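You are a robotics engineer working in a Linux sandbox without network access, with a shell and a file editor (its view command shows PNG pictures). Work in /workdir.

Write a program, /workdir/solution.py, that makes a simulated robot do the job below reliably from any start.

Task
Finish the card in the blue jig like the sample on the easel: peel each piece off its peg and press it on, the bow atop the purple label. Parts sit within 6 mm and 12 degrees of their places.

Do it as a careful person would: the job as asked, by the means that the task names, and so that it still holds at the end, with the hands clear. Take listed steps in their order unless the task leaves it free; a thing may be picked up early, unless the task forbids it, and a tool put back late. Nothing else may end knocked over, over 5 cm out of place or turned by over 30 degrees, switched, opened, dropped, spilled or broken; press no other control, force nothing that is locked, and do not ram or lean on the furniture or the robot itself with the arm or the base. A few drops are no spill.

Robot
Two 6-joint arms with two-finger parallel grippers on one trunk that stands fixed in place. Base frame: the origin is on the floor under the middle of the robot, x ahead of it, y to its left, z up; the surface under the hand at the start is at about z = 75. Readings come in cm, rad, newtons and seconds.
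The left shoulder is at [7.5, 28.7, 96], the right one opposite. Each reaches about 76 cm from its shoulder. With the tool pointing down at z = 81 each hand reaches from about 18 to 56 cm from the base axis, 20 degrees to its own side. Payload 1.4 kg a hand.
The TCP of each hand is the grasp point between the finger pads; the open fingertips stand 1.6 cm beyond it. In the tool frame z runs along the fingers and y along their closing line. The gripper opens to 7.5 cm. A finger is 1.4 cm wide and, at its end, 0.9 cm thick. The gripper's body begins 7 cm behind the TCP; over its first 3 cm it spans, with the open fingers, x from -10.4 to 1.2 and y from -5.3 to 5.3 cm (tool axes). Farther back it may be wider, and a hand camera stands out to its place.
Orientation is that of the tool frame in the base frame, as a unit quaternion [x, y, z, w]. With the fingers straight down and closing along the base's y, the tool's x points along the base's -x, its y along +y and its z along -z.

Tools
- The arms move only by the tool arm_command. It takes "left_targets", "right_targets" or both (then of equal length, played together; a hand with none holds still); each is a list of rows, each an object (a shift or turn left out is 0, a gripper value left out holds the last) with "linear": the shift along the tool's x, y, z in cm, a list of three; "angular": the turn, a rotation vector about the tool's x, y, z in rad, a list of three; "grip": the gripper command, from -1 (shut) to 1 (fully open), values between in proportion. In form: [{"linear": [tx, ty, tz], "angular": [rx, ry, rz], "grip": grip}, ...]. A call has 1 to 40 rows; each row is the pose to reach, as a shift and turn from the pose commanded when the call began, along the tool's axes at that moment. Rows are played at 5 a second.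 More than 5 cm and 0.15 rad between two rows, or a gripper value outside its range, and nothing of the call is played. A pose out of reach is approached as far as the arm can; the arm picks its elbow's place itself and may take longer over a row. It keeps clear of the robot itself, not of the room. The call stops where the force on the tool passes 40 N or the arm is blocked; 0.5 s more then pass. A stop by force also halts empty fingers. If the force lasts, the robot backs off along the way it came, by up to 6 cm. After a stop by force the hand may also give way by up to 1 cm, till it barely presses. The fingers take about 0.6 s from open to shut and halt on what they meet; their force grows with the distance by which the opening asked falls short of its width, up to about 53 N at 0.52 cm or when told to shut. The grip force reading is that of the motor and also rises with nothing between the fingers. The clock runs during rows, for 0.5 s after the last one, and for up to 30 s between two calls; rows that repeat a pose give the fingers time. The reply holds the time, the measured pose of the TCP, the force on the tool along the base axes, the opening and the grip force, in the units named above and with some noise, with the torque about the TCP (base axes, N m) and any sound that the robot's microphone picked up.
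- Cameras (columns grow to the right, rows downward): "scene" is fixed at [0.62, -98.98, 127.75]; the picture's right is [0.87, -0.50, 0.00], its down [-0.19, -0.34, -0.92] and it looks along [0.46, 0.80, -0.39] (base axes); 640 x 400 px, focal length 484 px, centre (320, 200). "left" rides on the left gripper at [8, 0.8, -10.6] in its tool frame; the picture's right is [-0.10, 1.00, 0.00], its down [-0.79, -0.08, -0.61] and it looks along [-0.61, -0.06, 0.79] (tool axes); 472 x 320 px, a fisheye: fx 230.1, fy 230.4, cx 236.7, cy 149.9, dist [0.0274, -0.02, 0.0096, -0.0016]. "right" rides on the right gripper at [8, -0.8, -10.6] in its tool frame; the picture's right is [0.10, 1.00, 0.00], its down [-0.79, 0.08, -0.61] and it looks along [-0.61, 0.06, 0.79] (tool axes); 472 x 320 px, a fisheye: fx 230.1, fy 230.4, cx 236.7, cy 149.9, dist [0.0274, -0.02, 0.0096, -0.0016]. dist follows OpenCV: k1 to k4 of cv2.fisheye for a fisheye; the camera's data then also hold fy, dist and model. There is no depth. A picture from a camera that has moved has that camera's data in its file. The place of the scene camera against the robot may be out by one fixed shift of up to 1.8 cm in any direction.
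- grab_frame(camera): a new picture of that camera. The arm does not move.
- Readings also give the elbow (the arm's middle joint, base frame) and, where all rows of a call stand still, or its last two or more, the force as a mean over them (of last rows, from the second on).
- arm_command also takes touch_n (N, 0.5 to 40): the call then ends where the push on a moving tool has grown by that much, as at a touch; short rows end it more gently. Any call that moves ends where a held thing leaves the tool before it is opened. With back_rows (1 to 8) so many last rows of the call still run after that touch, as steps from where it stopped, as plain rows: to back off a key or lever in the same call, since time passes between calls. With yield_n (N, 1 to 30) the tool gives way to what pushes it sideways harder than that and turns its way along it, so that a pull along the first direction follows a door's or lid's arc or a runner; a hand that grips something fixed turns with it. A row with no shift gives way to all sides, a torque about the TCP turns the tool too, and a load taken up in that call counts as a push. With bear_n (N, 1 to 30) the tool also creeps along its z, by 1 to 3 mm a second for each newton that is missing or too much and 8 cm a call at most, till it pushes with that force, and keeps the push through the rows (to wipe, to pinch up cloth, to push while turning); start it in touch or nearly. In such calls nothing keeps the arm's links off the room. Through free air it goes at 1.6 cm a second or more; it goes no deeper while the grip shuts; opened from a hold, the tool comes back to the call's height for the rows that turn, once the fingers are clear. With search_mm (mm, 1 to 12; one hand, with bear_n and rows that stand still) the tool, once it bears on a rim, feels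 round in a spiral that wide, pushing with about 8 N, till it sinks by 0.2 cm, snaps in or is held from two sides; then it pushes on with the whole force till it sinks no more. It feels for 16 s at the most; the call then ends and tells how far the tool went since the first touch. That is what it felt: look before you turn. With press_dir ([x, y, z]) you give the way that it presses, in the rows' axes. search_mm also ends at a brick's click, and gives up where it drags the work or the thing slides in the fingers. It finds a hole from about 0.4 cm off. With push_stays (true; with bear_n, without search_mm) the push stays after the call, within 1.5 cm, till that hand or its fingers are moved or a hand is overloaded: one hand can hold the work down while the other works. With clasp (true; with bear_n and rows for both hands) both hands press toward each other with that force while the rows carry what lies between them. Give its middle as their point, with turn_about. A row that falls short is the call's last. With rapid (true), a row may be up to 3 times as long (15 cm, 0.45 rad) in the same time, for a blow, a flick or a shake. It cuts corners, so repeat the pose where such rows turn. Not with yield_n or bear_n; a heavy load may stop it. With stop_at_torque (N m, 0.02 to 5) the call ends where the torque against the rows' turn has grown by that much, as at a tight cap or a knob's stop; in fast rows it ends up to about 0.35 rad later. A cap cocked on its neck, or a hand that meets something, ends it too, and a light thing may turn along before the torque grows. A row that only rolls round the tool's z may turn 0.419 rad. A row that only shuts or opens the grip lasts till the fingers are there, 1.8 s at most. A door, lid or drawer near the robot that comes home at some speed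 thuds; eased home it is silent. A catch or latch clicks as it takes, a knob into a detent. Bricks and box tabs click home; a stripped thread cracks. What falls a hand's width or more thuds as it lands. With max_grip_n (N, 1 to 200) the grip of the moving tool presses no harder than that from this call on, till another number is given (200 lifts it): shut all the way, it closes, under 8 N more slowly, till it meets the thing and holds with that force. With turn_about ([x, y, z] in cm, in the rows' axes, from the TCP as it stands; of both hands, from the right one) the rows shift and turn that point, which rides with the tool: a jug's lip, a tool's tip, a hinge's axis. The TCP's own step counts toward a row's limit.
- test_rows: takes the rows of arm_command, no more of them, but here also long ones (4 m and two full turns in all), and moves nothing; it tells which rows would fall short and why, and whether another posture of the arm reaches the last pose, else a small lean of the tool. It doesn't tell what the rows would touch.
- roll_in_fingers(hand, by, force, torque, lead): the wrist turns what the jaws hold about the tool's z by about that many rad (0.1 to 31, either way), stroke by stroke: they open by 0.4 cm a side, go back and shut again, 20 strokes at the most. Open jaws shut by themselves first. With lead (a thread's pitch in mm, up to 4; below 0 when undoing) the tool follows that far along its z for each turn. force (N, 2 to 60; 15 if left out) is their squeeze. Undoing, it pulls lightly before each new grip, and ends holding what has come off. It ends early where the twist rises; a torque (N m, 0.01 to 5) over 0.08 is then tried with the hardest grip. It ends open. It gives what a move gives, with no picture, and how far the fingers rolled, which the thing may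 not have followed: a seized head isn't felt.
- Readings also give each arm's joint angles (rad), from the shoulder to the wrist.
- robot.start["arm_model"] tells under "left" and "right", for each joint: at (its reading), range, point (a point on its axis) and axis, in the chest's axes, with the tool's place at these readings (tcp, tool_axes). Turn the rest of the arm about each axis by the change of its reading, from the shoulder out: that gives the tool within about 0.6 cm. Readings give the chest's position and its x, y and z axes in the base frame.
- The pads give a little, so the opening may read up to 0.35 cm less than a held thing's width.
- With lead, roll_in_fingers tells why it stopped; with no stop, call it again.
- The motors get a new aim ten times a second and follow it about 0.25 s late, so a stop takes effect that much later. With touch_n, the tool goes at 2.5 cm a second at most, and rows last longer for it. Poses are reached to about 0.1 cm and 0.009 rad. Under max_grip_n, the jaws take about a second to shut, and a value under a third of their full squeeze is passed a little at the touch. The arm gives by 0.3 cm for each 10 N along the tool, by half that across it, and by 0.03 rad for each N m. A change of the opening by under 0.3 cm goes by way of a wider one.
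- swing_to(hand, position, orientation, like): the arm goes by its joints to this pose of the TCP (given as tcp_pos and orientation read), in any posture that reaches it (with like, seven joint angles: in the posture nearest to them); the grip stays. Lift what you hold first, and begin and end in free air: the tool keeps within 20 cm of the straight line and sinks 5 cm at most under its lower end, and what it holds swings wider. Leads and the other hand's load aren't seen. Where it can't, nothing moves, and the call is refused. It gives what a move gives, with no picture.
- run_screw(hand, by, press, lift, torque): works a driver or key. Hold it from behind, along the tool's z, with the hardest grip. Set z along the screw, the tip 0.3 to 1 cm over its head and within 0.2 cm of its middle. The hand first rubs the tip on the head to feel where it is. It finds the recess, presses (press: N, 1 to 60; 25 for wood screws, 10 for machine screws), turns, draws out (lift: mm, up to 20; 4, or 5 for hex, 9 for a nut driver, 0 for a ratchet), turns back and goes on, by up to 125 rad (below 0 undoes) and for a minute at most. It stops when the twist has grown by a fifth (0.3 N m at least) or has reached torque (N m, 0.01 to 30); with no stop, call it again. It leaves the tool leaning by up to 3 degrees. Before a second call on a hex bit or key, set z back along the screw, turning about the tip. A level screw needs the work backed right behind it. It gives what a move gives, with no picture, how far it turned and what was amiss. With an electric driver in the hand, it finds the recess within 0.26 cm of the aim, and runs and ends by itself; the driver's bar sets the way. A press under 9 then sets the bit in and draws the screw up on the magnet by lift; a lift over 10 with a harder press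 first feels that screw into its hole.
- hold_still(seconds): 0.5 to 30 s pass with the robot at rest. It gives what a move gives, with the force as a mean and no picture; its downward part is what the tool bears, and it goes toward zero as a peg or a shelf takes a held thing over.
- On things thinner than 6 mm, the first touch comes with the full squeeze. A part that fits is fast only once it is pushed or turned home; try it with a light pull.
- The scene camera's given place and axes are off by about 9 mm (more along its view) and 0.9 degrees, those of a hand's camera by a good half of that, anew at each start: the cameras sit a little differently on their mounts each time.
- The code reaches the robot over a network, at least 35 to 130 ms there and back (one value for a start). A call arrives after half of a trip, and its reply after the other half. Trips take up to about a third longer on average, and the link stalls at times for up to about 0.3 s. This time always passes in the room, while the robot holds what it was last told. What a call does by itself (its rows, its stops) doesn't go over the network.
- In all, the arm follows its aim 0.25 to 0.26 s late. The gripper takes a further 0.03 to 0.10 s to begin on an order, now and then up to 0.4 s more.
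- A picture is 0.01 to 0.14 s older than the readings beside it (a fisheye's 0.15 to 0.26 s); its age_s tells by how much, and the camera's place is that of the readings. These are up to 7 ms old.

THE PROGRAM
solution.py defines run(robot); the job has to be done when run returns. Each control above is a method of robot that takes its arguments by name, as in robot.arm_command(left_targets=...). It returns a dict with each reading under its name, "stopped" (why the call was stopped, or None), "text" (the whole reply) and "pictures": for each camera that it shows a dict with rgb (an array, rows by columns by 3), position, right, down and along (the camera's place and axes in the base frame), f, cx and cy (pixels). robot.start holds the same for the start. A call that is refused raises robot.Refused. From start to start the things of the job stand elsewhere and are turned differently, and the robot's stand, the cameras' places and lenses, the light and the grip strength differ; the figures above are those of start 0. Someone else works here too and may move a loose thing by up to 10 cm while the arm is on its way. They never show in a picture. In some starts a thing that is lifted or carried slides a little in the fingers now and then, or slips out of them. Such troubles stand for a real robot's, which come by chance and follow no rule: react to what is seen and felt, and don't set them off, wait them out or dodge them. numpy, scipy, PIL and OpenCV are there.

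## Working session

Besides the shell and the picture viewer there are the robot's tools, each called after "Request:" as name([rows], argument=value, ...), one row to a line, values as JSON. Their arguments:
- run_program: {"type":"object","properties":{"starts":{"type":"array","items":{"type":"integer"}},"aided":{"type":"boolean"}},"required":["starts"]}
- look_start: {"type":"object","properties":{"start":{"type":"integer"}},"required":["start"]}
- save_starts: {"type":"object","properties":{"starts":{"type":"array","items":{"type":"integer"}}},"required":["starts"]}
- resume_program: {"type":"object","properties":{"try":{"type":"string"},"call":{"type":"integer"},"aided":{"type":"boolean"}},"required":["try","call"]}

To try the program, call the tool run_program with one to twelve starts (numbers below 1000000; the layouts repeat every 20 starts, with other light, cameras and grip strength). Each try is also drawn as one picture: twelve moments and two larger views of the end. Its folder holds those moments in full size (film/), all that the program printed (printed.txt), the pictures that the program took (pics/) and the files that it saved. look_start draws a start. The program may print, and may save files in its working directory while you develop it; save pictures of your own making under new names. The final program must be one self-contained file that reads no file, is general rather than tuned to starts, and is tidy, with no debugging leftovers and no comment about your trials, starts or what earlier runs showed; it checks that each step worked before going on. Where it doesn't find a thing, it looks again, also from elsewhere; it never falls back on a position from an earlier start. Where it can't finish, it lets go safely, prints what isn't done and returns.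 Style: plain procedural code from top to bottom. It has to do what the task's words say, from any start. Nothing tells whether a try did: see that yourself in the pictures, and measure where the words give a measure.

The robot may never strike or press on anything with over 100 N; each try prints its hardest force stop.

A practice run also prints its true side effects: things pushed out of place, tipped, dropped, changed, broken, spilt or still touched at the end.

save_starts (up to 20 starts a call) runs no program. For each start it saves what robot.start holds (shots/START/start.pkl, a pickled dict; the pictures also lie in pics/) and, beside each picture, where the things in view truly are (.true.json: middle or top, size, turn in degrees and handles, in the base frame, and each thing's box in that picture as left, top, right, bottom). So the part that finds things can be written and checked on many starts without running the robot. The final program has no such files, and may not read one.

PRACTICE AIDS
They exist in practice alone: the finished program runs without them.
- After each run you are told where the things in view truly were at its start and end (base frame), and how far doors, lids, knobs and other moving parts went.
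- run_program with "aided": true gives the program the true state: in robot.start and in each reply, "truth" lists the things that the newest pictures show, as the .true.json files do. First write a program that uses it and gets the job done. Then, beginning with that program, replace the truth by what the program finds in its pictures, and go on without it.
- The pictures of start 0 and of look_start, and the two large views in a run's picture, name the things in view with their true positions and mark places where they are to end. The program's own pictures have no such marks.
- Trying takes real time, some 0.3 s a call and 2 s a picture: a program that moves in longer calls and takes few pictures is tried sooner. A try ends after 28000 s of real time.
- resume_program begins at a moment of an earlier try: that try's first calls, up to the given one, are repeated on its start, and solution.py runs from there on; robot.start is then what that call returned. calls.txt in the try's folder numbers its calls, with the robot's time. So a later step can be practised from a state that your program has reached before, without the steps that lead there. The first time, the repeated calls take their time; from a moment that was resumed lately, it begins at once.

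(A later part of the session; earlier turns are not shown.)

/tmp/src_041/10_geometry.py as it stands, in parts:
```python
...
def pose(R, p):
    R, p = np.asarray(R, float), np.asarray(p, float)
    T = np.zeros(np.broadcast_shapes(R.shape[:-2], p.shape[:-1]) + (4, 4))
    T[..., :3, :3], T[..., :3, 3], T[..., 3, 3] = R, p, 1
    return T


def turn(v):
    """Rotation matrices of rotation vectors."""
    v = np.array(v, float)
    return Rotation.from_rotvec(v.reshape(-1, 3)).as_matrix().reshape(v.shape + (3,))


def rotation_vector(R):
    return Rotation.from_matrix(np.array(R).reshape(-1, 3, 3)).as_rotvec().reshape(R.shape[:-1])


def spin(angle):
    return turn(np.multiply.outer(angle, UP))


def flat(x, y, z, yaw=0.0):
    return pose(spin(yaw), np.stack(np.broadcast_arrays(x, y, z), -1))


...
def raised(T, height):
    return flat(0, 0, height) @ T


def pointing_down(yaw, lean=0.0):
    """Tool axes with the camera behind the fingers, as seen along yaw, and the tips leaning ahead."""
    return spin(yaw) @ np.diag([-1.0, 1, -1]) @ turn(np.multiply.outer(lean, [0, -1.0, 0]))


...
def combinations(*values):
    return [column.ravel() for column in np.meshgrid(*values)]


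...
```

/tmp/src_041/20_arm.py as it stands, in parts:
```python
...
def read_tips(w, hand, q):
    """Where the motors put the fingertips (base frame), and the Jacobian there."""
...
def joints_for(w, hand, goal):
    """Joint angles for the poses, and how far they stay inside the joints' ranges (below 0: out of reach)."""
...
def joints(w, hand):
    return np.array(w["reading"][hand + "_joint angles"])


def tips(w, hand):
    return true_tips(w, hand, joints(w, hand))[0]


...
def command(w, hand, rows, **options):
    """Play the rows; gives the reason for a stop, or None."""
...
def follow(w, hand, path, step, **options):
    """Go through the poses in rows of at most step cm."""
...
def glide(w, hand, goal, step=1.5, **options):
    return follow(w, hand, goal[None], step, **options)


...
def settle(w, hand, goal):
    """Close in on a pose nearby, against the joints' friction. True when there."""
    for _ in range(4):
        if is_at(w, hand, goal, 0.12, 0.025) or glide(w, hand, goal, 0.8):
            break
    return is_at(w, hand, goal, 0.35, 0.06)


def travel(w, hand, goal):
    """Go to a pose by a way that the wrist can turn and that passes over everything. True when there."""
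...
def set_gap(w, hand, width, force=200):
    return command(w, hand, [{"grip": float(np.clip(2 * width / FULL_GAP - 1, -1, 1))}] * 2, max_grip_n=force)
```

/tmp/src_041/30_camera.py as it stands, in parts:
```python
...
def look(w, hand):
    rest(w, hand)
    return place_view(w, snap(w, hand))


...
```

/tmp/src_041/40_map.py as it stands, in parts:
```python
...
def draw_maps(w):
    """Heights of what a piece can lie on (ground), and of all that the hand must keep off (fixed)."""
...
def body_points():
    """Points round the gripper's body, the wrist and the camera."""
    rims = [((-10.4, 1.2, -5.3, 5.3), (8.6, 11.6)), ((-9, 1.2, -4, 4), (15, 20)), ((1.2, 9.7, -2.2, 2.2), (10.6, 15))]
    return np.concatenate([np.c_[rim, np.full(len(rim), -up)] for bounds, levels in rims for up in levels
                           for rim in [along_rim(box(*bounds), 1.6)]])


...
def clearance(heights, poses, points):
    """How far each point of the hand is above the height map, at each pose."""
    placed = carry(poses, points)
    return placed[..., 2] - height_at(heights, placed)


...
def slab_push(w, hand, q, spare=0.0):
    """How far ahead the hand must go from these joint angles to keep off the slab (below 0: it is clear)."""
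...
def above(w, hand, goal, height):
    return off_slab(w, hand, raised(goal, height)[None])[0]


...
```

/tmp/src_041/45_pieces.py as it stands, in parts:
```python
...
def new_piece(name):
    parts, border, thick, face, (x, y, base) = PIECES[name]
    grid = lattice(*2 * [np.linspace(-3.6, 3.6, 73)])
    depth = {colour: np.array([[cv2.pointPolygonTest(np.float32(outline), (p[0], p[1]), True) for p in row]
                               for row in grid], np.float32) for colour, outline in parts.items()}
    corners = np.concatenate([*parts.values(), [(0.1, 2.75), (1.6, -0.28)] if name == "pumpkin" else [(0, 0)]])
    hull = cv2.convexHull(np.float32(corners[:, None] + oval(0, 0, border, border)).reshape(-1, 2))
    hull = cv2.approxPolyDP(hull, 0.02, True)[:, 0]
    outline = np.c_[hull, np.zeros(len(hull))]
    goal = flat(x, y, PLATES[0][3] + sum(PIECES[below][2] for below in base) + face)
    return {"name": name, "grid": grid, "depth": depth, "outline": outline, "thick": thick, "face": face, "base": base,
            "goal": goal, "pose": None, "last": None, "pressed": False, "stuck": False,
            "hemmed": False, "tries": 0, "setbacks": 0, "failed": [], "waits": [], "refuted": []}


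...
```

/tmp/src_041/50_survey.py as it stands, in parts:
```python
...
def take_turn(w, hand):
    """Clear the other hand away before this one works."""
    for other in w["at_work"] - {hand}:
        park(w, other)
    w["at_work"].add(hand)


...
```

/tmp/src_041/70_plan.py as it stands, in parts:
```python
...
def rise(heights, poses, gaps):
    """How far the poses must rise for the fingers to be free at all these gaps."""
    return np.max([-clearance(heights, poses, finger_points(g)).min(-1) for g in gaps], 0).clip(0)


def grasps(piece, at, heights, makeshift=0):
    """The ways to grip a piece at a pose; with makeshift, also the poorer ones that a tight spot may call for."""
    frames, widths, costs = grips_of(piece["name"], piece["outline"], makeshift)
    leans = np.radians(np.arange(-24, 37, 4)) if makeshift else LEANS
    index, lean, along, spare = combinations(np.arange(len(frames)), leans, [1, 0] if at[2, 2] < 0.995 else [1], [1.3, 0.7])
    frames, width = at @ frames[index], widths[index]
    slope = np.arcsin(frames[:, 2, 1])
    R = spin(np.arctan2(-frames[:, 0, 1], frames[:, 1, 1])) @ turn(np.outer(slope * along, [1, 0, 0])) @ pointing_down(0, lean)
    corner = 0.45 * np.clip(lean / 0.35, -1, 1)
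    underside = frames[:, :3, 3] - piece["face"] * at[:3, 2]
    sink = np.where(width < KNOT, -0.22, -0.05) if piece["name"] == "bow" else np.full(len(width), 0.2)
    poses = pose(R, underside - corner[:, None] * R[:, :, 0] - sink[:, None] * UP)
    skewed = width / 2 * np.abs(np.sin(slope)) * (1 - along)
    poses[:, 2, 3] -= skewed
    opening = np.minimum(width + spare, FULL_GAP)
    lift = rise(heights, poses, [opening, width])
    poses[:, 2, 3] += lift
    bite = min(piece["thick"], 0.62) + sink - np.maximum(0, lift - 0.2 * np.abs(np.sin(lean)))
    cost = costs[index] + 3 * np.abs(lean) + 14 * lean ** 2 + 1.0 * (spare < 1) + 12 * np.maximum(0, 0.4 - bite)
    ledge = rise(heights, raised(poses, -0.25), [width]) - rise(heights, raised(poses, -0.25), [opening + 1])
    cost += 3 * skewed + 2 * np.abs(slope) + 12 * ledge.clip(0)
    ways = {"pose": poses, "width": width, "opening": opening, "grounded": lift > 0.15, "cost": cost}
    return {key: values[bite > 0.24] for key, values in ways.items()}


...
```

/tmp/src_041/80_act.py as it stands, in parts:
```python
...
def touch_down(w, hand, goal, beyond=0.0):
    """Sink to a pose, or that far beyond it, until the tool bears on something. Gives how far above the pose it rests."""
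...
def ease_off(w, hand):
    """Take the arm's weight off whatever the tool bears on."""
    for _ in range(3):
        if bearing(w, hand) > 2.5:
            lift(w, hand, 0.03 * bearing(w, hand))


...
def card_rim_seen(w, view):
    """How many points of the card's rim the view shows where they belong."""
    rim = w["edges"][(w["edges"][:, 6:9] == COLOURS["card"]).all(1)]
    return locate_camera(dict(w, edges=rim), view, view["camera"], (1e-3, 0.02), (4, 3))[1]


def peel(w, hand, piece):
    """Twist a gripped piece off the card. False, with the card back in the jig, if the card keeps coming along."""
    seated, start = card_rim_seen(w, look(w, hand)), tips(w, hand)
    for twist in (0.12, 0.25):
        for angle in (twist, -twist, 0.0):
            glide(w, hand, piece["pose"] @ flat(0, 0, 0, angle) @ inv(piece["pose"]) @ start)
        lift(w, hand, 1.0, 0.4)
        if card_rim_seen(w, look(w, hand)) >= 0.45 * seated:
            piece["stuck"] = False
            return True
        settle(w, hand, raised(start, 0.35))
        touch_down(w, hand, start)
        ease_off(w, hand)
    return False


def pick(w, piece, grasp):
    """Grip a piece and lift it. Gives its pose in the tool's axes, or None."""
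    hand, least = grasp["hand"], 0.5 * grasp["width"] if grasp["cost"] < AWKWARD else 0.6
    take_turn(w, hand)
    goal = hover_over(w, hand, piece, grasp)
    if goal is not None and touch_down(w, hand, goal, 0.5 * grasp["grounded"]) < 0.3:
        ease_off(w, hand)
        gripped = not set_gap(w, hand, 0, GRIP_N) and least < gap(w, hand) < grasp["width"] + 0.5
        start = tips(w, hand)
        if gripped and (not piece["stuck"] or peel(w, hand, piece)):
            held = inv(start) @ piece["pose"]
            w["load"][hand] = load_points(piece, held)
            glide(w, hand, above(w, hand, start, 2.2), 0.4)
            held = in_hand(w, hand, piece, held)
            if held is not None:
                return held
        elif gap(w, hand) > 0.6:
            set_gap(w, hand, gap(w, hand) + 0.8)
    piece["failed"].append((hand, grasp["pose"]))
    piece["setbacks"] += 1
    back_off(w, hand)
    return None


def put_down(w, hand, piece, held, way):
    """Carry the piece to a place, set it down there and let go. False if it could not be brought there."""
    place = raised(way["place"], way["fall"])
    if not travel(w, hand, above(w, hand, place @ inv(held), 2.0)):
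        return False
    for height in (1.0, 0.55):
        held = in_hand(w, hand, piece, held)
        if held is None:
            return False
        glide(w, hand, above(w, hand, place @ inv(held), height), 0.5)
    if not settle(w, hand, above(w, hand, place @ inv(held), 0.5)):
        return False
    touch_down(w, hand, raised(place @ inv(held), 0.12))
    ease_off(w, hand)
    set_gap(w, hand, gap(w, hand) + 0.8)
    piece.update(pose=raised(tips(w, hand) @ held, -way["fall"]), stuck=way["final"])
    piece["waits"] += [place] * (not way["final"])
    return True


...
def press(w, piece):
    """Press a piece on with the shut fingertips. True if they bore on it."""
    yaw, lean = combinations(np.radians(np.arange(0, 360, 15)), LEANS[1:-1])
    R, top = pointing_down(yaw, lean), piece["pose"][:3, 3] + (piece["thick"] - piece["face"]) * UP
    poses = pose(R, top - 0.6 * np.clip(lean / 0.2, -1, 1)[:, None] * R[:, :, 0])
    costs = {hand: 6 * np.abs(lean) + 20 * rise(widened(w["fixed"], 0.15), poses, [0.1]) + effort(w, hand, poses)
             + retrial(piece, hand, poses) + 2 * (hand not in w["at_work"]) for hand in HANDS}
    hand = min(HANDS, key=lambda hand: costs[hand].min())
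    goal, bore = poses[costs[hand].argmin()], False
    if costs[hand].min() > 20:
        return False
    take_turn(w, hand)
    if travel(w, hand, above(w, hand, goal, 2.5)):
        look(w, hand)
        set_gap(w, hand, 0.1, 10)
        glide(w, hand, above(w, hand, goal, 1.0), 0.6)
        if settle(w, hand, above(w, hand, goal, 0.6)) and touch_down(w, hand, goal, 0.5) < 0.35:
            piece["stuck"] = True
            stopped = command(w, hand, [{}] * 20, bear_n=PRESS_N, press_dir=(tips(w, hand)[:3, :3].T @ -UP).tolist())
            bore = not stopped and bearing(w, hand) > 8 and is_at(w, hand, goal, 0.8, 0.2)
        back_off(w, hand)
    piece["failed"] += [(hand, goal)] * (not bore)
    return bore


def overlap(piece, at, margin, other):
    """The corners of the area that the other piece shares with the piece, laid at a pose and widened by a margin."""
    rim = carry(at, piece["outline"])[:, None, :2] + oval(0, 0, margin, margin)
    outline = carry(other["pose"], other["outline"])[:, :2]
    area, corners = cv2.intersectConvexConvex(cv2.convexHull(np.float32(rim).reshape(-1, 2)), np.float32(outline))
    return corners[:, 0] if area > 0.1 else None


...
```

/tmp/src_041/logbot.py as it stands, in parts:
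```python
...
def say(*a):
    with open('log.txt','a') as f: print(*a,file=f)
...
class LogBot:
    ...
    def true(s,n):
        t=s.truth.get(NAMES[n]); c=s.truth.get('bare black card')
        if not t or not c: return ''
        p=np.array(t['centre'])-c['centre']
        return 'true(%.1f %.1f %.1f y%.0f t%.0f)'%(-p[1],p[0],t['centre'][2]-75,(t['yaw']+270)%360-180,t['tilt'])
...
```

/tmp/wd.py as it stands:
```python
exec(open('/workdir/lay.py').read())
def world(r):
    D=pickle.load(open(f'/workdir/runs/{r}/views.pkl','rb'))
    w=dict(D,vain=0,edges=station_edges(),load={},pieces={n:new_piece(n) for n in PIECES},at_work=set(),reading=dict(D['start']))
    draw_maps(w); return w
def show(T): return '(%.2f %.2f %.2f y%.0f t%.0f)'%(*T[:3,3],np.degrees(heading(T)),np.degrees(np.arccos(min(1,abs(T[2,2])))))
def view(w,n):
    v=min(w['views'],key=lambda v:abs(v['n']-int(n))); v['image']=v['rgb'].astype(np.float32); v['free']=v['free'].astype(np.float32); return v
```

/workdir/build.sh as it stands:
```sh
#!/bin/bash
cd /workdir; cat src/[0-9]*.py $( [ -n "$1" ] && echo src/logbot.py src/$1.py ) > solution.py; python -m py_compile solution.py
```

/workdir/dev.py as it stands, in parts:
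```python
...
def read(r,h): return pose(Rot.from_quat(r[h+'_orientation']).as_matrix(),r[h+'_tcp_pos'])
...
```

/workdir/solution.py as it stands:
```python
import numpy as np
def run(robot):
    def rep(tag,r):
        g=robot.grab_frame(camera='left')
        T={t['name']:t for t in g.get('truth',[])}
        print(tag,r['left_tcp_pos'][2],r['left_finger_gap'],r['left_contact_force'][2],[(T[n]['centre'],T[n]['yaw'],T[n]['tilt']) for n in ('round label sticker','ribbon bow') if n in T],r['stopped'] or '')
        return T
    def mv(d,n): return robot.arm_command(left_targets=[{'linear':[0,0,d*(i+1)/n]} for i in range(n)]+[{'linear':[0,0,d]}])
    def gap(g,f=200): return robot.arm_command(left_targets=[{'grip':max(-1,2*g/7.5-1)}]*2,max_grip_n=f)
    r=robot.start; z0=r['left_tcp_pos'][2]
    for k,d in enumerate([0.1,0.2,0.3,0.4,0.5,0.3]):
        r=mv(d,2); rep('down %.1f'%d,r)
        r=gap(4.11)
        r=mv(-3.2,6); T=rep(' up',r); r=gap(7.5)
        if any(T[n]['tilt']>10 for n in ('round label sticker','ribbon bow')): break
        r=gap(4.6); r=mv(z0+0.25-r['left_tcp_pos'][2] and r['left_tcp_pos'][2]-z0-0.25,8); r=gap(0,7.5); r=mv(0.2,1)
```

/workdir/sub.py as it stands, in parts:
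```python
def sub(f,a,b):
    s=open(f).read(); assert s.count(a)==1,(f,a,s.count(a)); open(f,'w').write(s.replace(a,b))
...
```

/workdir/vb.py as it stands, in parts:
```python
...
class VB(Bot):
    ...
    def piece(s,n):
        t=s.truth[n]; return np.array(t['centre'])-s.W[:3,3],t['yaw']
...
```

```bash
cd /workdir; cat sub.py; cat > /tmp/p.py <<'E'
from sub import *
sub('src/80_act.py','''            piece["stuck"] = False
''','')
sub('src/80_act.py','''(not piece["stuck"] or peel(w, hand, piece))''','''(not on_card(piece) or peel(w, hand, piece))''')
sub('src/80_act.py','''def peel(w, hand, piece):
    """Twist''','''def on_card(piece):
    card = {"pose": np.eye(4), "outline": np.c_[box(*PLATES[0][2]), np.zeros(4)]}
    return overlap(piece, piece["pose"], 0.0, card) is not None


def peel(w, hand, piece):
    """Twist''')
sub('src/80_act.py','''    piece.update(pose=raised(tips(w, hand) @ held, -way["fall"]), stuck=way["final"])
''','''    piece["pose"] = raised(tips(w, hand) @ held, -way["fall"])
''')
sub('src/80_act.py','''            piece["stuck"] = True
''','')
sub('src/45_pieces.py','''"pressed": False, "stuck": False,
            "hemmed": False, "tries"''','''"pressed": False, "hemmed": False,
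            "tries"''')
sub('src/70_plan.py','-0.22, -0.05)','-0.22, -0.13)')
E
PYTHONPATH=. python /tmp/p.py; grep -n stuck src/*.py; ./build.sh; cat > /tmp/z.py <<'E'
exec(open('/tmp/wd.py').read())
w=world('041_start39')
for n in (37,40,48,51): print(n,card_rim_seen(w,view(w,n)))
E
python /tmp/z.py; grep -h -A2 '^  rim' runs/03[89]*/log.txt runs/041_start36/log.txt | grep -E 'rim|PEEL' | tr '\n' ' '
```

```text
def sub(f,a,b):
    s=open(f).read(); assert s.count(a)==1,(f,a,s.count(a)); open(f,'w').write(s.replace(a,b))
def cut(f,a,b,new):
    s=open(f).read(); assert s.count(a)==1,(f,a,s.count(a)); i=s.index(a); j=s.index(b,i+len(a)) if b else len(s); open(f,'w').write(s[:i]+new+s[j:])
37 50
40 48
48 12
51 1
  rim 85   rim 83 PEEL True   rim 65   rim 67 PEEL True   rim 73   rim 72 PEEL True   rim 48   rim 53 PEEL True   rim 56   rim 56 PEEL True   rim 63   rim 66 PEEL True   rim 84   rim 83 PEEL True   rim 85   rim 83 PEEL True   rim 77   rim 82 PEEL True   rim 60   rim 63 PEEL True   rim 56   rim 56 PEEL True   rim 70   rim 70 PEEL True 
```

```bash
cd /workdir; sed -i 's/>= 0.45 \* seated/>= 0.65 * seated/' src/80_act.py; ./build.sh; cat > /tmp/z.py <<'E'
exec(open('/tmp/wd.py').read())
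for r in ('039_start17','039_start37','040_start57','040_start77'):
    w=world(r); print(r,show(w['station']))
    for hand in HANDS:
        yaw,lean,roll=combinations(np.radians(np.arange(30,151,10)),np.radians(np.arange(-40,11,4)),np.radians(np.arange(-24,25,8)))
        R=spin(yaw)@turn(np.outer(roll,[1,0,0]))@pointing_down(0,lean)
        P=pose(R,[17.6,-9.9,0.25]); q,room=joints_for(w,hand,P); push=slab_push(w,hand,q)
        cl=rise(w['fixed'],P,[3.0]); body=clearance(w['wide'],P,body_points()).min(-1)
        ok=(room>-0.03)&(body>0.3)
        for i in np.flatnonzero(ok)[np.argsort(push[ok])[:5]]: print('  ',hand,np.degrees([yaw[i],lean[i],roll[i]]).round(),'push %.2f room %.2f rise %.2f'%(push[i],room[i],cl[i]),q[i].round(2))
print(w['start']['arm_model']['left']['range'])
E
python /tmp/z.py
```

```text
039_start17 (26.40 11.12 74.60 y-90 t0)
   left [ 90. -28.   0.] push -0.30 room 0.47 rise 2.13 [1.01 1.   0.   1.39 1.03 1.14 0.92]
   left [100. -24. -16.] push -0.10 room 0.71 rise 2.55 [0.97 0.74 0.   1.89 0.44 1.05 1.06]
   left [ 90. -24.   8.] push -0.10 room 0.34 rise 1.33 [1.06 1.05 0.   1.26 1.16 1.25 1.  ]
   left [ 90. -24.   0.] push -0.09 room 0.53 rise 1.73 [1.03 0.95 0.   1.44 0.97 1.19 0.95]
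   left [100. -28.   0.] push -0.01 room 0.62 rise 2.13 [0.99 0.92 0.   1.55 0.89 1.1  1.08]
   right [100. -28.   8.] push -0.22 room 0.62 rise 1.73 [0.77 0.71 0.   1.98 0.77 1.11 0.62]
   right [100. -28.   0.] push -0.21 room 0.64 rise 2.13 [0.82 0.75 0.   1.9  0.87 1.2  0.71]
   right [ 90. -24.   8.] push -0.15 room 0.46 rise 1.33 [0.75 0.6  0.   2.14 0.6  1.11 0.79]
   right [ 90. -20.  16.] push -0.09 room 0.31 rise 1.06 [0.72 0.51 0.   2.29 0.41 1.06 0.77]
   right [ 90. -28.   0.] push -0.04 room 0.61 rise 2.13 [0.77 0.7  0.   1.99 0.79 1.15 0.83]
039_start37 (26.45 11.10 74.53 y-90 t0)
   left [ 90. -28.   0.] push -0.30 room 0.47 rise 2.13 [1.01 1.   0.   1.38 1.03 1.13 0.92]
   left [100. -24. -16.] push -0.14 room 0.71 rise 2.55 [0.97 0.74 0.   1.89 0.44 1.04 1.06]
   left [ 90. -24.   8.] push -0.11 room 0.34 rise 1.33 [1.06 1.05 0.   1.26 1.16 1.24 1.  ]
   left [ 90. -24.   0.] push -0.08 room 0.53 rise 1.73 [1.03 0.95 0.   1.44 0.97 1.18 0.95]
   left [100. -24. -24.] push -0.03 room 0.58 rise 2.95 [0.95 0.7  0.   2.02 0.23 0.98 1.05]
   right [100. -28.   0.] push -0.29 room 0.64 rise 2.13 [0.82 0.75 0.   1.9  0.87 1.2  0.7 ]
   right [100. -28.   8.] push -0.28 room 0.62 rise 1.73 [0.77 0.71 0.   1.98 0.77 1.11 0.61]
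   right [ 90. -24.   8.] push -0.24 room 0.46 rise 1.33 [0.75 0.6  0.   2.14 0.6  1.11 0.79]
   right [ 90. -20.  16.] push -0.17 room 0.31 rise 1.06 [0.72 0.51 0.   2.29 0.41 1.06 0.76]
   right [ 90. -28.   0.] push -0.14 room 0.61 rise 2.13 [0.77 0.7  0.   1.99 0.78 1.15 0.82]
040_start57 (26.74 11.12 74.43 y-90 t0)
   left [ 90. -28.   0.] push -0.97 room 0.47 rise 2.13 [1.01 1.   0.   1.39 1.03 1.14 0.92]
   left [ 90. -24.   0.] push -0.72 room 0.54 rise 1.73 [1.03 0.95 0.   1.45 0.97 1.19 0.96]
   left [ 90. -24.   8.] push -0.55 room 0.34 rise 1.33 [1.05 1.05 0.   1.27 1.16 1.26 1.  ]
   left [100. -28.   0.] push -0.52 room 0.62 rise 2.13 [0.98 0.92 0.   1.55 0.88 1.1  1.08]
   left [ 90. -20.   0.] push -0.50 room 0.59 rise 1.32 [1.05 0.9  0.   1.51 0.91 1.25 0.99]
   right [100. -28.   0.] push -0.41 room 0.63 rise 2.13 [0.81 0.76 0.   1.9  0.88 1.2  0.69]
   right [ 90. -24.   8.] push -0.33 room 0.46 rise 1.33 [0.74 0.6  0.   2.14 0.61 1.11 0.77]
   right [100. -28.   8.] push -0.33 room 0.62 rise 1.73 [0.77 0.72 0.   1.98 0.78 1.11 0.6 ]
   right [100. -24.  -8.] push -0.29 room 0.59 rise 2.13 [0.88 0.75 0.   1.87 0.92 1.31 0.81]
   right [ 90. -28.   0.] push -0.25 room 0.61 rise 2.13 [0.76 0.71 0.   1.99 0.79 1.15 0.81]
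040_start77 (26.38 11.03 74.65 y-90 t0)
   left [ 90. -28.   0.] push -0.49 room 0.48 rise 2.13 [1.01 1.   0.   1.4  1.02 1.14 0.92]
   left [ 90. -24.   0.] push -0.25 room 0.54 rise 1.73 [1.03 0.94 0.   1.46 0.96 1.19 0.95]
   left [ 90. -24.   8.] push -0.25 room 0.35 rise 1.33 [1.05 1.04 0.   1.27 1.15 1.25 1.  ]
   left [100. -24. -16.] push -0.18 room 0.69 rise 2.55 [0.97 0.73 0.   1.91 0.43 1.05 1.06]
   left [100. -28.   0.] push -0.16 room 0.63 rise 2.13 [0.99 0.91 0.   1.56 0.88 1.1  1.08]
   right [100. -28.   8.] push -0.01 room 0.61 rise 1.73 [0.77 0.71 0.   1.99 0.77 1.11 0.6 ]
   right [100. -28.   0.] push -0.01 room 0.64 rise 2.13 [0.82 0.75 0.   1.91 0.86 1.19 0.69]
   right [ 90. -24.   8.] push -0.00 room 0.45 rise 1.33 [0.75 0.6  0.   2.15 0.6  1.1  0.78]
   right [100. -24.  -8.] push 0.04 room 0.60 rise 2.13 [0.88 0.75 0.   1.88 0.91 1.31 0.81]
   right [ 90. -28.   0.] push 0.07 room 0.60 rise 2.13 [0.77 0.7  0.   2.   0.78 1.14 0.81]
[[-2.58309, 3.01942], [-1.53589, 2.05949], [0.0, 0.0], [0.03491, 3.05433], [-1.53589, 1.53589], [0.03491, 3.10669], [-2.05949, 2.05949]]
```

```bash
cd /workdir; cat > src/deep.py <<'E'
def find_easel(w): draw_maps(w)
def finish_card(w):
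    p=w['pieces']['bow']; hand='left'; take_turn(w,hand)
    G=pose(pointing_down(np.pi/2,np.radians(-14)),[17.95,-9.3,0.3])
    travel(w,hand,flat(0,2,5)@G); look(w,hand)
    glide(w,hand,above(w,hand,G,3.2)); set_gap(w,hand,2.6); look(w,hand)
    glide(w,hand,above(w,hand,G,1.5),0.6); look(w,hand); 
    here=read_tips(w,hand,joints(w,hand))[0]@flat(0,0,-TIP); best=None
    for dy in np.arange(0.6,-1.1,-0.1):
        q=joints_for(w,hand,flat(0,dy,0)@G)[0]
        T=inv(here)@read_tips(w,hand,q)[0]@flat(0,0,-TIP)
        t=w['robot'].test_rows(left_targets=[{'linear':T[:3,3].tolist(),'angular':rotation_vector(T[:3,:3]).tolist()}])['text']
        say('dy %.1f push %.2f'%(dy,slab_push(w,hand,q)),t[:200].replace('\n',' '))
    G=flat(0,-0.4,0)@G
    say('BOW',w['robot'].true('bow'))
    glide(w,hand,raised(G,0.9),0.5); look(w,hand); settle(w,hand,raised(G,0.8))
    touch_down(w,hand,G); ease_off(w,hand); look(w,hand)
    say('BOW',w['robot'].true('bow'))
    here=read_tips(w,hand,joints(w,hand))[0]@flat(0,0,-TIP)
    T=inv(here)@read_tips(w,hand,joints_for(w,hand,flat(-0.8,0,0)@G)[0])[0]@flat(0,0,-TIP)
    command(w,hand,[{'linear':(s*T[:3,3]).tolist(),'grip':2*(2.6-1.4*s)/7.5-1} for s in np.linspace(0.1,1,10)],max_grip_n=GRIP_N); look(w,hand)
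    say('BOW',w['robot'].true('bow'))
    set_gap(w,hand,0,GRIP_N); look(w,hand)
    say('BOW',w['robot'].true('bow'))
    glide(w,hand,above(w,hand,tips(w,hand),2.2),0.4); look(w,hand)
    say('RESULT',gap(w,hand),w['robot'].true('bow'))
    if gap(w,hand)>0.3:
        glide(w,hand,pose(pointing_down(np.pi/2,np.radians(-14)),[18,0,5]),1.0); look(w,hand)
        say('RESULT',gap(w,hand),w['robot'].true('bow'),show(tips(w,hand)))
E
./build.sh deep
```

```text
(no output)
```

Request:
run_program(starts=[17,37,57,77], aided=true)

```text
start 17: the program ran to its end; ended at 72 s after 57 calls; force stops 0; side effects: none; picture: runs/044_start17/film.png
truly, at the start (base frame, cm): moon sticker middle [38.8, -12.0, 75.2], turned 23.0 degrees; round label sticker middle [17.4, -16.8, 75.6], turned -122.0 degrees; pumpkin sticker middle [24.3, 2.5, 75.6], turned -121.0 degrees; bat sticker middle [38.0, -3.4, 75.2], turned 40.0 degrees; banner sticker middle [36.0, -24.4, 75.2], turned -93.0 degrees; ribbon bow middle [16.1, -5.8, 75.4], turned 131.0 degrees; bare black card middle [26.5, 11.0, 75.7], turned -90.0 degrees; glue stick cap middle [45.0, 9.5, 82.8], turned 90.0 degrees; glue stick middle [45.0, 9.5, 79.0], turned 90.0 degrees; sample easel middle [24.9, 25.8, 82.5], turned -86.0 degrees; punch lever middle [52.8, -8.5, 80.4], turned to -0.0 degrees (shut 0.0, open 17.0); tablet middle [56.5, -37.4, 75.8], turned 90.0 degrees; circle punch middle [53.0, -8.5, 77.3], turned 90.0 degrees; purple card strip middle [57.0, 0.5, 75.0], turned 93.0 degrees; burnisher middle [63.0, -22.1, 75.2], turned 90.0 degrees
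truly, at the end (base frame, cm): moon sticker middle [38.8, -12.0, 75.2], turned 23.0 degrees; round label sticker middle [17.4, -16.8, 75.6], turned -122.0 degrees; pumpkin sticker middle [24.3, 2.5, 75.6], turned -121.0 degrees; bat sticker middle [38.0, -3.4, 75.2], turned 40.0 degrees; banner sticker middle [36.0, -24.4, 75.2], turned -93.0 degrees; ribbon bow middle [15.6, -5.4, 75.4], turned 129.0 degrees; sample easel middle [24.9, 25.8, 82.5], turned -86.0 degrees; tablet middle [56.5, -37.4, 75.8], turned 90.0 degrees; tablet power key middle [53.0, -23.7, 75.8], slid to -0.0 (shut 0.0, open 0.2); glue stick cap middle [45.0, 9.5, 82.8], turned 90.0 degrees; bare black card middle [26.5, 11.0, 75.7], turned -90.0 degrees; glue stick middle [45.0, 9.5, 79.0], turned 90.0 degrees; punch lever middle [52.8, -8.5, 80.4], turned to -0.0 degrees (shut 0.0, open 17.0); press crank middle [71.0, 30.9, 88.2], turned to 0.0 degrees (shut 0.0, open 1440.0); bare acrylic block middle [59.9, -57.1, 75.9], turned 130.0 degrees; circle punch middle [53.0, -8.5, 77.3], turned 90.0 degrees
truly, parts that move: punch lever turns from 0 (shut) to 17 (open) degrees: -0 at the start, -0 to -0 on the way, -0 at the end; steel roller turns from -10 (shut) to 1100 (open) degrees: 0 at the start, 0 to 0 on the way, 0 at the end; press crank turns from 0 (shut) to 1440 (open) degrees: 0 at the start, 0 to 0 on the way, 0 at the end; tablet power key slides from 0 (shut) to 2 (open) mm: -0 at the start, -0 to -0 on the way, -0 at the end
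Not done: bat, banner, pumpkin, moon, label, bow

start 37: the program ran to its end; ended at 79 s after 57 calls; force stops 0; side effects: none; picture: runs/044_start37/film.png
truly, at the start (base frame, cm): moon sticker middle [38.8, -12.0, 75.2], turned 23.0 degrees; round label sticker middle [17.4, -16.8, 75.6], turned -122.0 degrees; pumpkin sticker middle [24.3, 2.5, 75.6], turned -121.0 degrees; bat sticker middle [38.0, -3.4, 75.2], turned 40.0 degrees; banner sticker middle [36.0, -24.4, 75.2], turned -93.0 degrees; ribbon bow middle [16.1, -5.8, 75.4], turned 131.0 degrees; bare black card middle [26.5, 11.0, 75.7], turned -90.0 degrees; glue stick cap middle [45.0, 9.5, 82.8], turned 90.0 degrees; sample easel middle [25.1, 25.4, 82.5], turned -86.0 degrees; glue stick middle [45.0, 9.5, 79.0], turned 90.0 degrees; tablet middle [56.5, -37.4, 75.8], turned 90.0 degrees; punch lever middle [52.8, -8.5, 80.4], turned to -0.0 degrees (shut 0.0, open 17.0); circle punch middle [53.0, -8.5, 77.3], turned 90.0 degrees; purple card strip middle [57.0, 0.5, 75.0], turned 93.0 degrees; burnisher middle [63.0, -22.1, 75.2], turned 90.0 degrees
truly, at the end (base frame, cm): moon sticker middle [38.8, -12.0, 75.2], turned 23.0 degrees; round label sticker middle [17.4, -16.8, 75.6], turned -122.0 degrees; pumpkin sticker middle [24.3, 2.5, 75.6], turned -121.0 degrees; bat sticker middle [38.0, -3.4, 75.2], turned 40.0 degrees; banner sticker middle [36.0, -24.4, 75.2], turned -93.0 degrees; ribbon bow middle [16.1, -5.8, 75.4], turned 131.0 degrees; sample easel middle [25.1, 25.4, 82.5], turned -86.0 degrees; tablet middle [56.5, -37.4, 75.8], turned 90.0 degrees; tablet power key middle [53.0, -23.7, 75.8], slid to -0.0 (shut 0.0, open 0.2); glue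 stick cap middle [45.0, 9.5, 82.8], turned 90.0 degrees; bare black card middle [26.5, 11.0, 75.7], turned -90.0 degrees; glue stick middle [45.0, 9.5, 79.0], turned 90.0 degrees; punch lever middle [52.8, -8.5, 80.4], turned to -0.0 degrees (shut 0.0, open 17.0); bare acrylic block middle [59.9, -57.1, 75.9], turned 130.0 degrees; press crank middle [71.0, 30.9, 88.2], turned to 0.0 degrees (shut 0.0, open 1440.0); burnisher middle [63.0, -22.1, 75.2], turned 90.0 degrees
truly, parts that move: punch lever turns from 0 (shut) to 17 (open) degrees: -0 at the start, -0 to -0 on the way, -0 at the end; steel roller turns from -10 (shut) to 1100 (open) degrees: 0 at the start, 0 to 0 on the way, 0 at the end; press crank turns from 0 (shut) to 1440 (open) degrees: 0 at the start, 0 to 0 on the way, 0 at the end; tablet power key slides from 0 (shut) to 2 (open) mm: -0 at the start, -0 to -0 on the way, -0 at the end
Not done: bat, banner, pumpkin, moon, label, bow

start 57: the program ran to its end; ended at 73 s after 57 calls; force stops 0; side effects: none; picture: runs/044_start57/film.png
truly, at the start (base frame, cm): moon sticker middle [38.8, -12.0, 75.2], turned 23.0 degrees; round label sticker middle [17.4, -16.8, 75.6], turned -122.0 degrees; pumpkin sticker middle [24.3, 2.5, 75.6], turned -121.0 degrees; bat sticker middle [38.0, -3.4, 75.2], turned 40.0 degrees; banner sticker middle [36.0, -24.4, 75.2], turned -93.0 degrees; ribbon bow middle [16.1, -5.8, 75.4], turned 131.0 degrees; bare black card middle [26.5, 11.0, 75.7], turned -90.0 degrees; glue stick cap middle [45.0, 9.5, 82.8], turned 90.0 degrees; sample easel middle [25.0, 25.8, 82.5], turned -86.0 degrees; glue stick middle [45.0, 9.5, 79.0], turned 90.0 degrees; tablet middle [56.5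, -37.4, 75.8], turned 90.0 degrees; punch lever middle [52.8, -8.5, 80.4], turned to -0.0 degrees (shut 0.0, open 17.0); circle punch middle [53.0, -8.5, 77.3], turned 90.0 degrees; purple card strip middle [57.0, 0.5, 75.0], turned 93.0 degrees; burnisher middle [63.0, -22.1, 75.2], turned 90.0 degrees
truly, at the end (base frame, cm): moon sticker middle [38.8, -12.0, 75.2], turned 23.0 degrees; round label sticker middle [17.4, -16.8, 75.6], turned -122.0 degrees; pumpkin sticker middle [24.3, 2.5, 75.6], turned -121.0 degrees; bat sticker middle [38.0, -3.4, 75.2], turned 40.0 degrees; banner sticker middle [36.0, -24.4, 75.2], turned -93.0 degrees; ribbon bow middle [16.1, -5.8, 75.4], turned 131.0 degrees; sample easel middle [25.0, 25.8, 82.5], turned -86.0 degrees; tablet middle [56.5, -37.4, 75.8], turned 90.0 degrees; tablet power key middle [53.0, -23.7, 75.8], slid to -0.0 (shut 0.0, open 0.2); glue stick cap middle [45.0, 9.5, 82.8], turned 90.0 degrees; bare black card middle [26.5, 11.0, 75.7], turned -90.0 degrees; glue stick middle [45.0, 9.5, 79.0], turned 90.0 degrees; punch lever middle [52.8, -8.5, 80.4], turned to -0.0 degrees (shut 0.0, open 17.0); bare acrylic block middle [59.9, -57.1, 75.9], turned 130.0 degrees; press crank middle [71.0, 30.9, 88.2], turned to 0.0 degrees (shut 0.0, open 1440.0); circle punch middle [53.0, -8.5, 77.3], turned 90.0 degrees
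truly, parts that move: punch lever turns from 0 (shut) to 17 (open) degrees: -0 at the start, -0 to -0 on the way, -0 at the end; steel roller turns from -10 (shut) to 1100 (open) degrees: 0 at the start, 0 to 0 on the way, 0 at the end; press crank turns from 0 (shut) to 1440 (open) degrees: 0 at the start, 0 to 0 on the way, 0 at the end; tablet power key slides from 0 (shut) to 2 (open) mm: -0 at the start, -0 to -0 on the way, -0 at the end
Not done: bat, banner, pumpkin, moon, label, bow

start 77: the program ran to its end; ended at 75 s after 59 calls; force stops 0; side effects: none; picture: runs/044_start77/film.png
truly, at the start (base frame, cm): moon sticker middle [38.8, -12.0, 75.2], turned 23.0 degrees; round label sticker middle [17.4, -16.8, 75.6], turned -122.0 degrees; pumpkin sticker middle [24.3, 2.5, 75.6], turned -121.0 degrees; bat sticker middle [38.0, -3.4, 75.2], turned 40.0 degrees; banner sticker middle [36.0, -24.4, 75.2], turned -93.0 degrees; ribbon bow middle [16.1, -5.8, 75.4], turned 131.0 degrees; bare black card middle [26.5, 11.0, 75.7], turned -90.0 degrees; glue stick cap middle [45.0, 9.5, 82.8], turned 90.0 degrees; glue stick middle [45.0, 9.5, 79.0], turned 90.0 degrees; sample easel middle [25.0, 25.5, 82.5], turned -86.0 degrees; punch lever middle [52.8, -8.5, 80.4], turned to -0.0 degrees (shut 0.0, open 17.0); circle punch middle [53.0, -8.5, 77.3], turned 90.0 degrees; tablet middle [56.5, -37.4, 75.8], turned 90.0 degrees; purple card strip middle [57.0, 0.5, 75.0], turned 93.0 degrees; burnisher middle [63.0, -22.1, 75.2], turned 90.0 degrees; clear tool cap middle [67.2, -26.4, 75.9], turned -13.0 degrees
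truly, at the end (base frame, cm): moon sticker middle [38.8, -12.0, 75.2], turned 23.0 degrees; round label sticker middle [17.4, -16.8, 75.6], turned -122.0 degrees; pumpkin sticker middle [24.3, 2.5, 75.6], turned -121.0 degrees; bat sticker middle [38.0, -3.4, 75.2], turned 40.0 degrees; banner sticker middle [36.0, -24.4, 75.2], turned -93.0 degrees; ribbon bow middle [16.1, -5.9, 75.4], turned 131.0 degrees; sample easel middle [25.0, 25.5, 82.5], turned -86.0 degrees; tablet middle [56.5, -37.4, 75.8], turned 90.0 degrees; tablet power key middle [53.0, -23.7, 75.8], slid to -0.0 (shut 0.0, open 0.2); glue stick cap middle [45.0, 9.5, 82.8], turned 90.0 degrees; bare black card middle [26.5, 11.0, 75.7], turned -90.0 degrees; glue stick middle [45.0, 9.5, 79.0], turned 90.0 degrees; punch lever middle [52.8, -8.5, 80.4], turned to -0.0 degrees (shut 0.0, open 17.0); bare acrylic block middle [59.9, -57.1, 75.9], turned 130.0 degrees; press crank middle [71.0, 30.9, 88.2], turned to 0.0 degrees (shut 0.0, open 1440.0); circle punch middle [53.0, -8.5, 77.3], turned 90.0 degrees
truly, parts that move: punch lever turns from 0 (shut) to 17 (open) degrees: -0 at the start, -0 to -0 on the way, -0 at the end; steel roller turns from -10 (shut) to 1100 (open) degrees: 0 at the start, 0 to 0 on the way, 0 at the end; press crank turns from 0 (shut) to 1440 (open) degrees: 0 at the start, 0 to 0 on the way, 0 at the end; tablet power key slides from 0 (shut) to 2 (open) mm: -0 at the start, -0 to -0 on the way, -0 at the end
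Not done: bat, banner, pumpkin, moon, label, bow
```

```bash
cd /workdir; sed -n '10,200p' runs/044_start17/log.txt | cut -c1-230; for s in 37 57 77; do echo; grep -E '^dy' runs/044_start$s/log.txt | awk '{print $2,$4,$5,$6,$7,$8,$9,$10}' | cut -c1-60 | awk 'NR%2==0' | tr '\n' '|'; echo;  grep -B1 -E 'BOW|RESULT' runs/044_start$s/log.txt | cut -c1-100; done
```

```text
    #18 l n2 [] max_g=200 -> (17.91 -8.75 3.44 y-90 t14) F [ 1 -1 -1] gap 2.6 0.0  
   look #20 l agree 153/70 (17.87 -8.67 3.42 y-90 t14) rest [ 0.13 -0.05  0.05  0.15  0.14 -0.2 ]
    #21 l n4 [-0.09 -0.05  1.65] -> (18.09 -9.02 1.84 y-90 t14) F [ 1 -2 -1] gap 2.6 0.1  
   look #23 l agree 78/30 (18.00 -8.91 1.76 y-90 t14) rest [-0.09 -0.24  0.04  0.23  0.11 -0.14]
dy 0.6 push -0.45 every row is in reach
dy 0.5 push -0.35 every row is in reach
dy 0.4 push -0.25 every row is in reach
dy 0.3 push -0.15 every row is in reach
dy 0.2 push -0.05 every row is in reach
dy 0.1 push 0.05 every row is in reach
dy 0.0 push 0.15 every row is in reach
dy -0.1 push 0.25 every row is in reach
dy -0.2 push 0.36 every row is in reach
dy -0.3 push 0.46 every row is in reach
dy -0.4 push 0.56 left hand would fall short: row 1 (row 1: the arm would meet the robot's body; short by 0.5 cm and 0.0 rad; no clear posture reaches the last pose from here; it does with the tool turned by [-0.175, 0
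dy -0.5 push 0.66 left hand would fall short: row 1 (row 1: the arm would meet the robot's body; short by 0.8 cm and 0.0 rad; no clear posture reaches the last pose from here; it does with the tool turned by [-0.175, 0
dy -0.6 push 0.76 left hand would fall short: row 1 (row 1: the arm would meet the robot's body; short by 1.0 cm and 0.0 rad; no clear posture reaches the last pose from here; it does with the tool turned by [-0.175, 0
dy -0.7 push 0.86 left hand would fall short: row 1 (row 1: the arm would meet the robot's body; short by 1.1 cm and 0.0 rad; no clear posture reaches the last pose from here; it does with the tool turned by [0.0, 0.26
dy -0.8 push 0.96 left hand would fall short: row 1 (row 1: the arm would meet the robot's body; short by 1.3 cm and 0.0 rad; no clear posture reaches the last pose from here; it does with the tool turned by [0.0, 0.26
dy -0.9 push 1.06 left hand would fall short: row 1 (row 1: the arm would meet the robot's body; short by 1.3 cm and 0.0 rad; no clear posture reaches the last pose from here; it does with the tool turned by [-0.349, 0
dy -1.0 push 1.16 left hand would fall short: row 1 (row 1: the arm would meet the robot's body; short by 1.5 cm and 0.0 rad; no clear posture reaches the last pose from here; it does with the tool turned by [0.017, 0.
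BOW true(16.8 -10.4 0.4 y-139 t0)
    #24 l n3 [0.61 0.04 0.75] -> (18.04 -9.20 1.55 y-90 t14) F [ 1 -2  1] gap 2.6 0.1  ["left hand out of reach, approached as far as the arm can: row 2 (row 2: the arm would meet the robot's body; short by 0.6 cm and 0.0 rad)"]
   look #26 l agree 56/25 (18.01 -9.19 1.57 y-90 t14) rest [-0.02 -0.15  0.03  0.19  0.11 -0.1 ]
    #27 l n2 [0.36 0.05 0.59] -> (18.01 -9.19 1.57 y-90 t14) F [ 1 -1 -1] gap 2.6 0.0  ["left hand out of reach, approached as far as the arm can: row 1 (row 1: the arm would meet the robot's body; short by 0.7 cm and 0.0 rad)"]
    #28 l n9 [0.12 0.07 1.46] -> (17.99 -9.29 1.25 y-90 t14) F [ 0 -1  2] gap 2.6 0.1  ["left hand out of reach, approached as far as the arm can: row 5 (row 5: the arm would meet the robot's body; short by 0.4 cm and 0.0 rad)"]
  touch 0.95
   look #30 l agree 37/25 (17.96 -9.21 1.19 y-90 t14) rest [-0.05 -0.23  0.03  0.23  0.12 -0.13]
BOW true(16.8 -10.4 0.4 y-139 t0)
    #31 l n10 [0.25 0.81 0.98] max_g=7.5 -> (17.49 -9.47 0.51 y-90 t14) F [ 0 -1 -1] gap 1.31 0.0  ["left hand out of reach, approached as far as the arm can: row 8 (row 8: the arm would meet the robot's body; short by 0.3 cm and 
   look #33 l agree 11/100 (17.49 -9.47 0.51 y-90 t14) rest [-0.05 -0.23  0.03  0.23  0.12 -0.13]
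BOW true(16.7 -10.8 0.4 y-137 t0)
    #34 l n2 [] max_g=7.5 -> (17.45 -9.42 0.62 y-90 t14) F [0 1 0] gap 0.0 16.9  
   look #36 l agree 14/100 (17.45 -9.42 0.62 y-90 t14) rest [-0.05 -0.23  0.03  0.23  0.12 -0.13]
BOW true(16.4 -10.9 0.4 y-141 t0)
    #37 l n8 [-0.39 -0.   -2.39] -> (17.58 -8.48 2.57 y-90 t14) F [ 0 -1 -2] gap 0.0 16.2  
   look #39 l agree 112/57 (17.64 -8.82 2.58 y-90 t14) rest [ 0.2   0.22 -0.13 -0.09  0.04 -0.11]
RESULT 0.0 true(16.4 -10.9 0.4 y-141 t0)
    #40 l n25 [ -7.22  44.48 -23.32] -> (-26.84 5.55 22.64 y-90 t0) F [-4 -1 -2] gap 0.0 16.2  
END calls 40 t 72.0 real 88

0.5 -0.48 every row is in reach |0.3 -0.27 every row is in reach |0.1 -0.07 every row is in reach |-0.1 0.13 every row is in reach |-0.3 0.33 every row is in reach |-0.5 0.53 left hand would fall short: row|-0.7 0.73 left hand would fall short: row|-0.9 0.93 left hand would fall short: row|
dy -1.0 push 1.03 left hand would fall short: row 1 (row 1: the arm would meet the robot's body; sho
BOW true(16.8 -10.4 0.4 y-139 t0)
--
   look #30 l agree 25/25 (17.76 -9.14 0.90 y-90 t14) rest [-0.07 -0.29 -0.07  0.32  0.06 -0.14]
BOW true(16.8 -10.4 0.4 y-139 t0)
--
   look #33 l agree 13/100 (17.61 -9.32 0.62 y-90 t14) rest [-0.07 -0.29 -0.07  0.32  0.06 -0.14]
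BOW true(16.8 -10.4 0.4 y-139 t0)
--
   look #36 l agree 13/100 (17.84 -9.30 0.66 y-90 t14) rest [-0.07 -0.29 -0.07  0.32  0.06 -0.14]
BOW true(16.8 -10.4 0.4 y-139 t0)
--
   look #39 l agree 151/81 (17.82 -8.85 2.82 y-90 t14) rest [ 0.14 -0.07 -0.03 -0.14  0.03 -0.14]
RESULT 0.03 true(16.8 -10.4 0.4 y-139 t0)

0.5 -0.74 every row is in reach |0.3 -0.53 every row is in reach |0.1 -0.33 every row is in reach |-0.1 -0.13 every row is in reach |-0.3 0.07 every row is in reach |-0.5 0.27 left hand would fall short: row|-0.7 0.47 left hand would fall short: row|-0.9 0.67 left hand would fall short: row|
dy -1.0 push 0.77 left hand would fall short: row 1 (row 1: the arm would meet the robot's body; sho
BOW true(16.8 -10.4 0.4 y-139 t0)
--
   look #30 l agree 46/25 (17.92 -9.30 1.55 y-90 t14) rest [-0.02 -0.18  0.11  0.12  0.07 -0.12]
BOW true(16.8 -10.4 0.4 y-139 t0)
--
   look #33 l agree 18/100 (17.59 -9.69 0.69 y-90 t15) rest [-0.02 -0.18  0.11  0.12  0.07 -0.12]
BOW true(16.8 -10.4 0.4 y-139 t0)
--
   look #36 l agree 20/100 (17.81 -9.67 0.75 y-90 t15) rest [-0.02 -0.18  0.11  0.12  0.07 -0.12]
BOW true(16.8 -10.4 0.4 y-139 t0)
--
   look #39 l agree 89/41 (17.47 -9.23 2.40 y-90 t15) rest [ 0.07 -0.08  0.05 -0.11  0.01 -0.12]
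RESULT 0.02 true(16.8 -10.4 0.4 y-139 t0)

0.5 -0.32 every row is in reach |0.3 -0.12 every row is in reach |0.1 0.08 every row is in reach |-0.1 0.28 every row is in reach |-0.3 0.48 every row is in reach |-0.5 0.69 left hand would fall short: row|-0.7 0.89 left hand would fall short: row|-0.9 1.09 left hand would fall short: row|
dy -1.0 push 1.19 left hand would fall short: row 1 (row 1: the arm would meet the robot's body; sho
BOW true(16.8 -10.4 0.4 y-139 t0)
--
   look #30 l agree 38/25 (17.97 -9.16 1.31 y-90 t14) rest [ 0.07 -0.24  0.06  0.22  0.12 -0.12]
BOW true(16.8 -10.4 0.4 y-139 t0)
--
   look #35 l agree 12/100 (17.63 -9.40 0.70 y-90 t14) rest [ 0.07 -0.24  0.06  0.22  0.12 -0.12]
BOW true(16.9 -10.4 0.4 y-139 t0)
--
   look #38 l agree 13/100 (17.64 -9.34 0.78 y-90 t14) rest [ 0.07 -0.24  0.06  0.22  0.12 -0.12]
BOW true(16.9 -10.4 0.4 y-139 t0)
--
   look #41 l agree 118/66 (17.74 -9.05 2.82 y-90 t14) rest [ 0.03 -0.19 -0.22 -0.15 -0.02 -0.11]
RESULT 0.0 true(16.9 -10.4 0.4 y-139 t0)
```

```bash
cd /workdir; cat > src/deep.py <<'E'
def find_easel(w): draw_maps(w)
def finish_card(w):
    p=w['pieces']['bow']; hand='left'; take_turn(w,hand)
    G=pose(pointing_down(np.pi/2,np.radians(-13)),[19.9,-9.0,0.25])
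    travel(w,hand,flat(0,2,5)@G); look(w,hand)
    glide(w,hand,above(w,hand,G,3.2)); set_gap(w,hand,0.1,10); look(w,hand)
    glide(w,hand,above(w,hand,G,1.5),0.6); look(w,hand); 
    settle(w,hand,above(w,hand,G,0.7))
    touch_down(w,hand,G); ease_off(w,hand)
    for i in range(3):
        if glide(w,hand,flat(0,-1.2,0)@G,0.1): break
    T=tips(w,hand); look(w,hand)
    say('BOW',w['robot'].true('bow'))
    T[2,3]=G[2,3]
    follow(w,hand,flat(np.array([-0.6,-1.9]),np.array([0.1,0.9]),0)@T,0.15); look(w,hand)
    say('BOW',w['robot'].true('bow'))
    glide(w,hand,flat(0.6,0,0)@tips(w,hand),0.3)
    glide(w,hand,above(w,hand,tips(w,hand),3.2),0.4); look(w,hand)
    say('RESULT',gap(w,hand),w['robot'].true('bow'))
E
./build.sh deep
```

```text
(no output)
```

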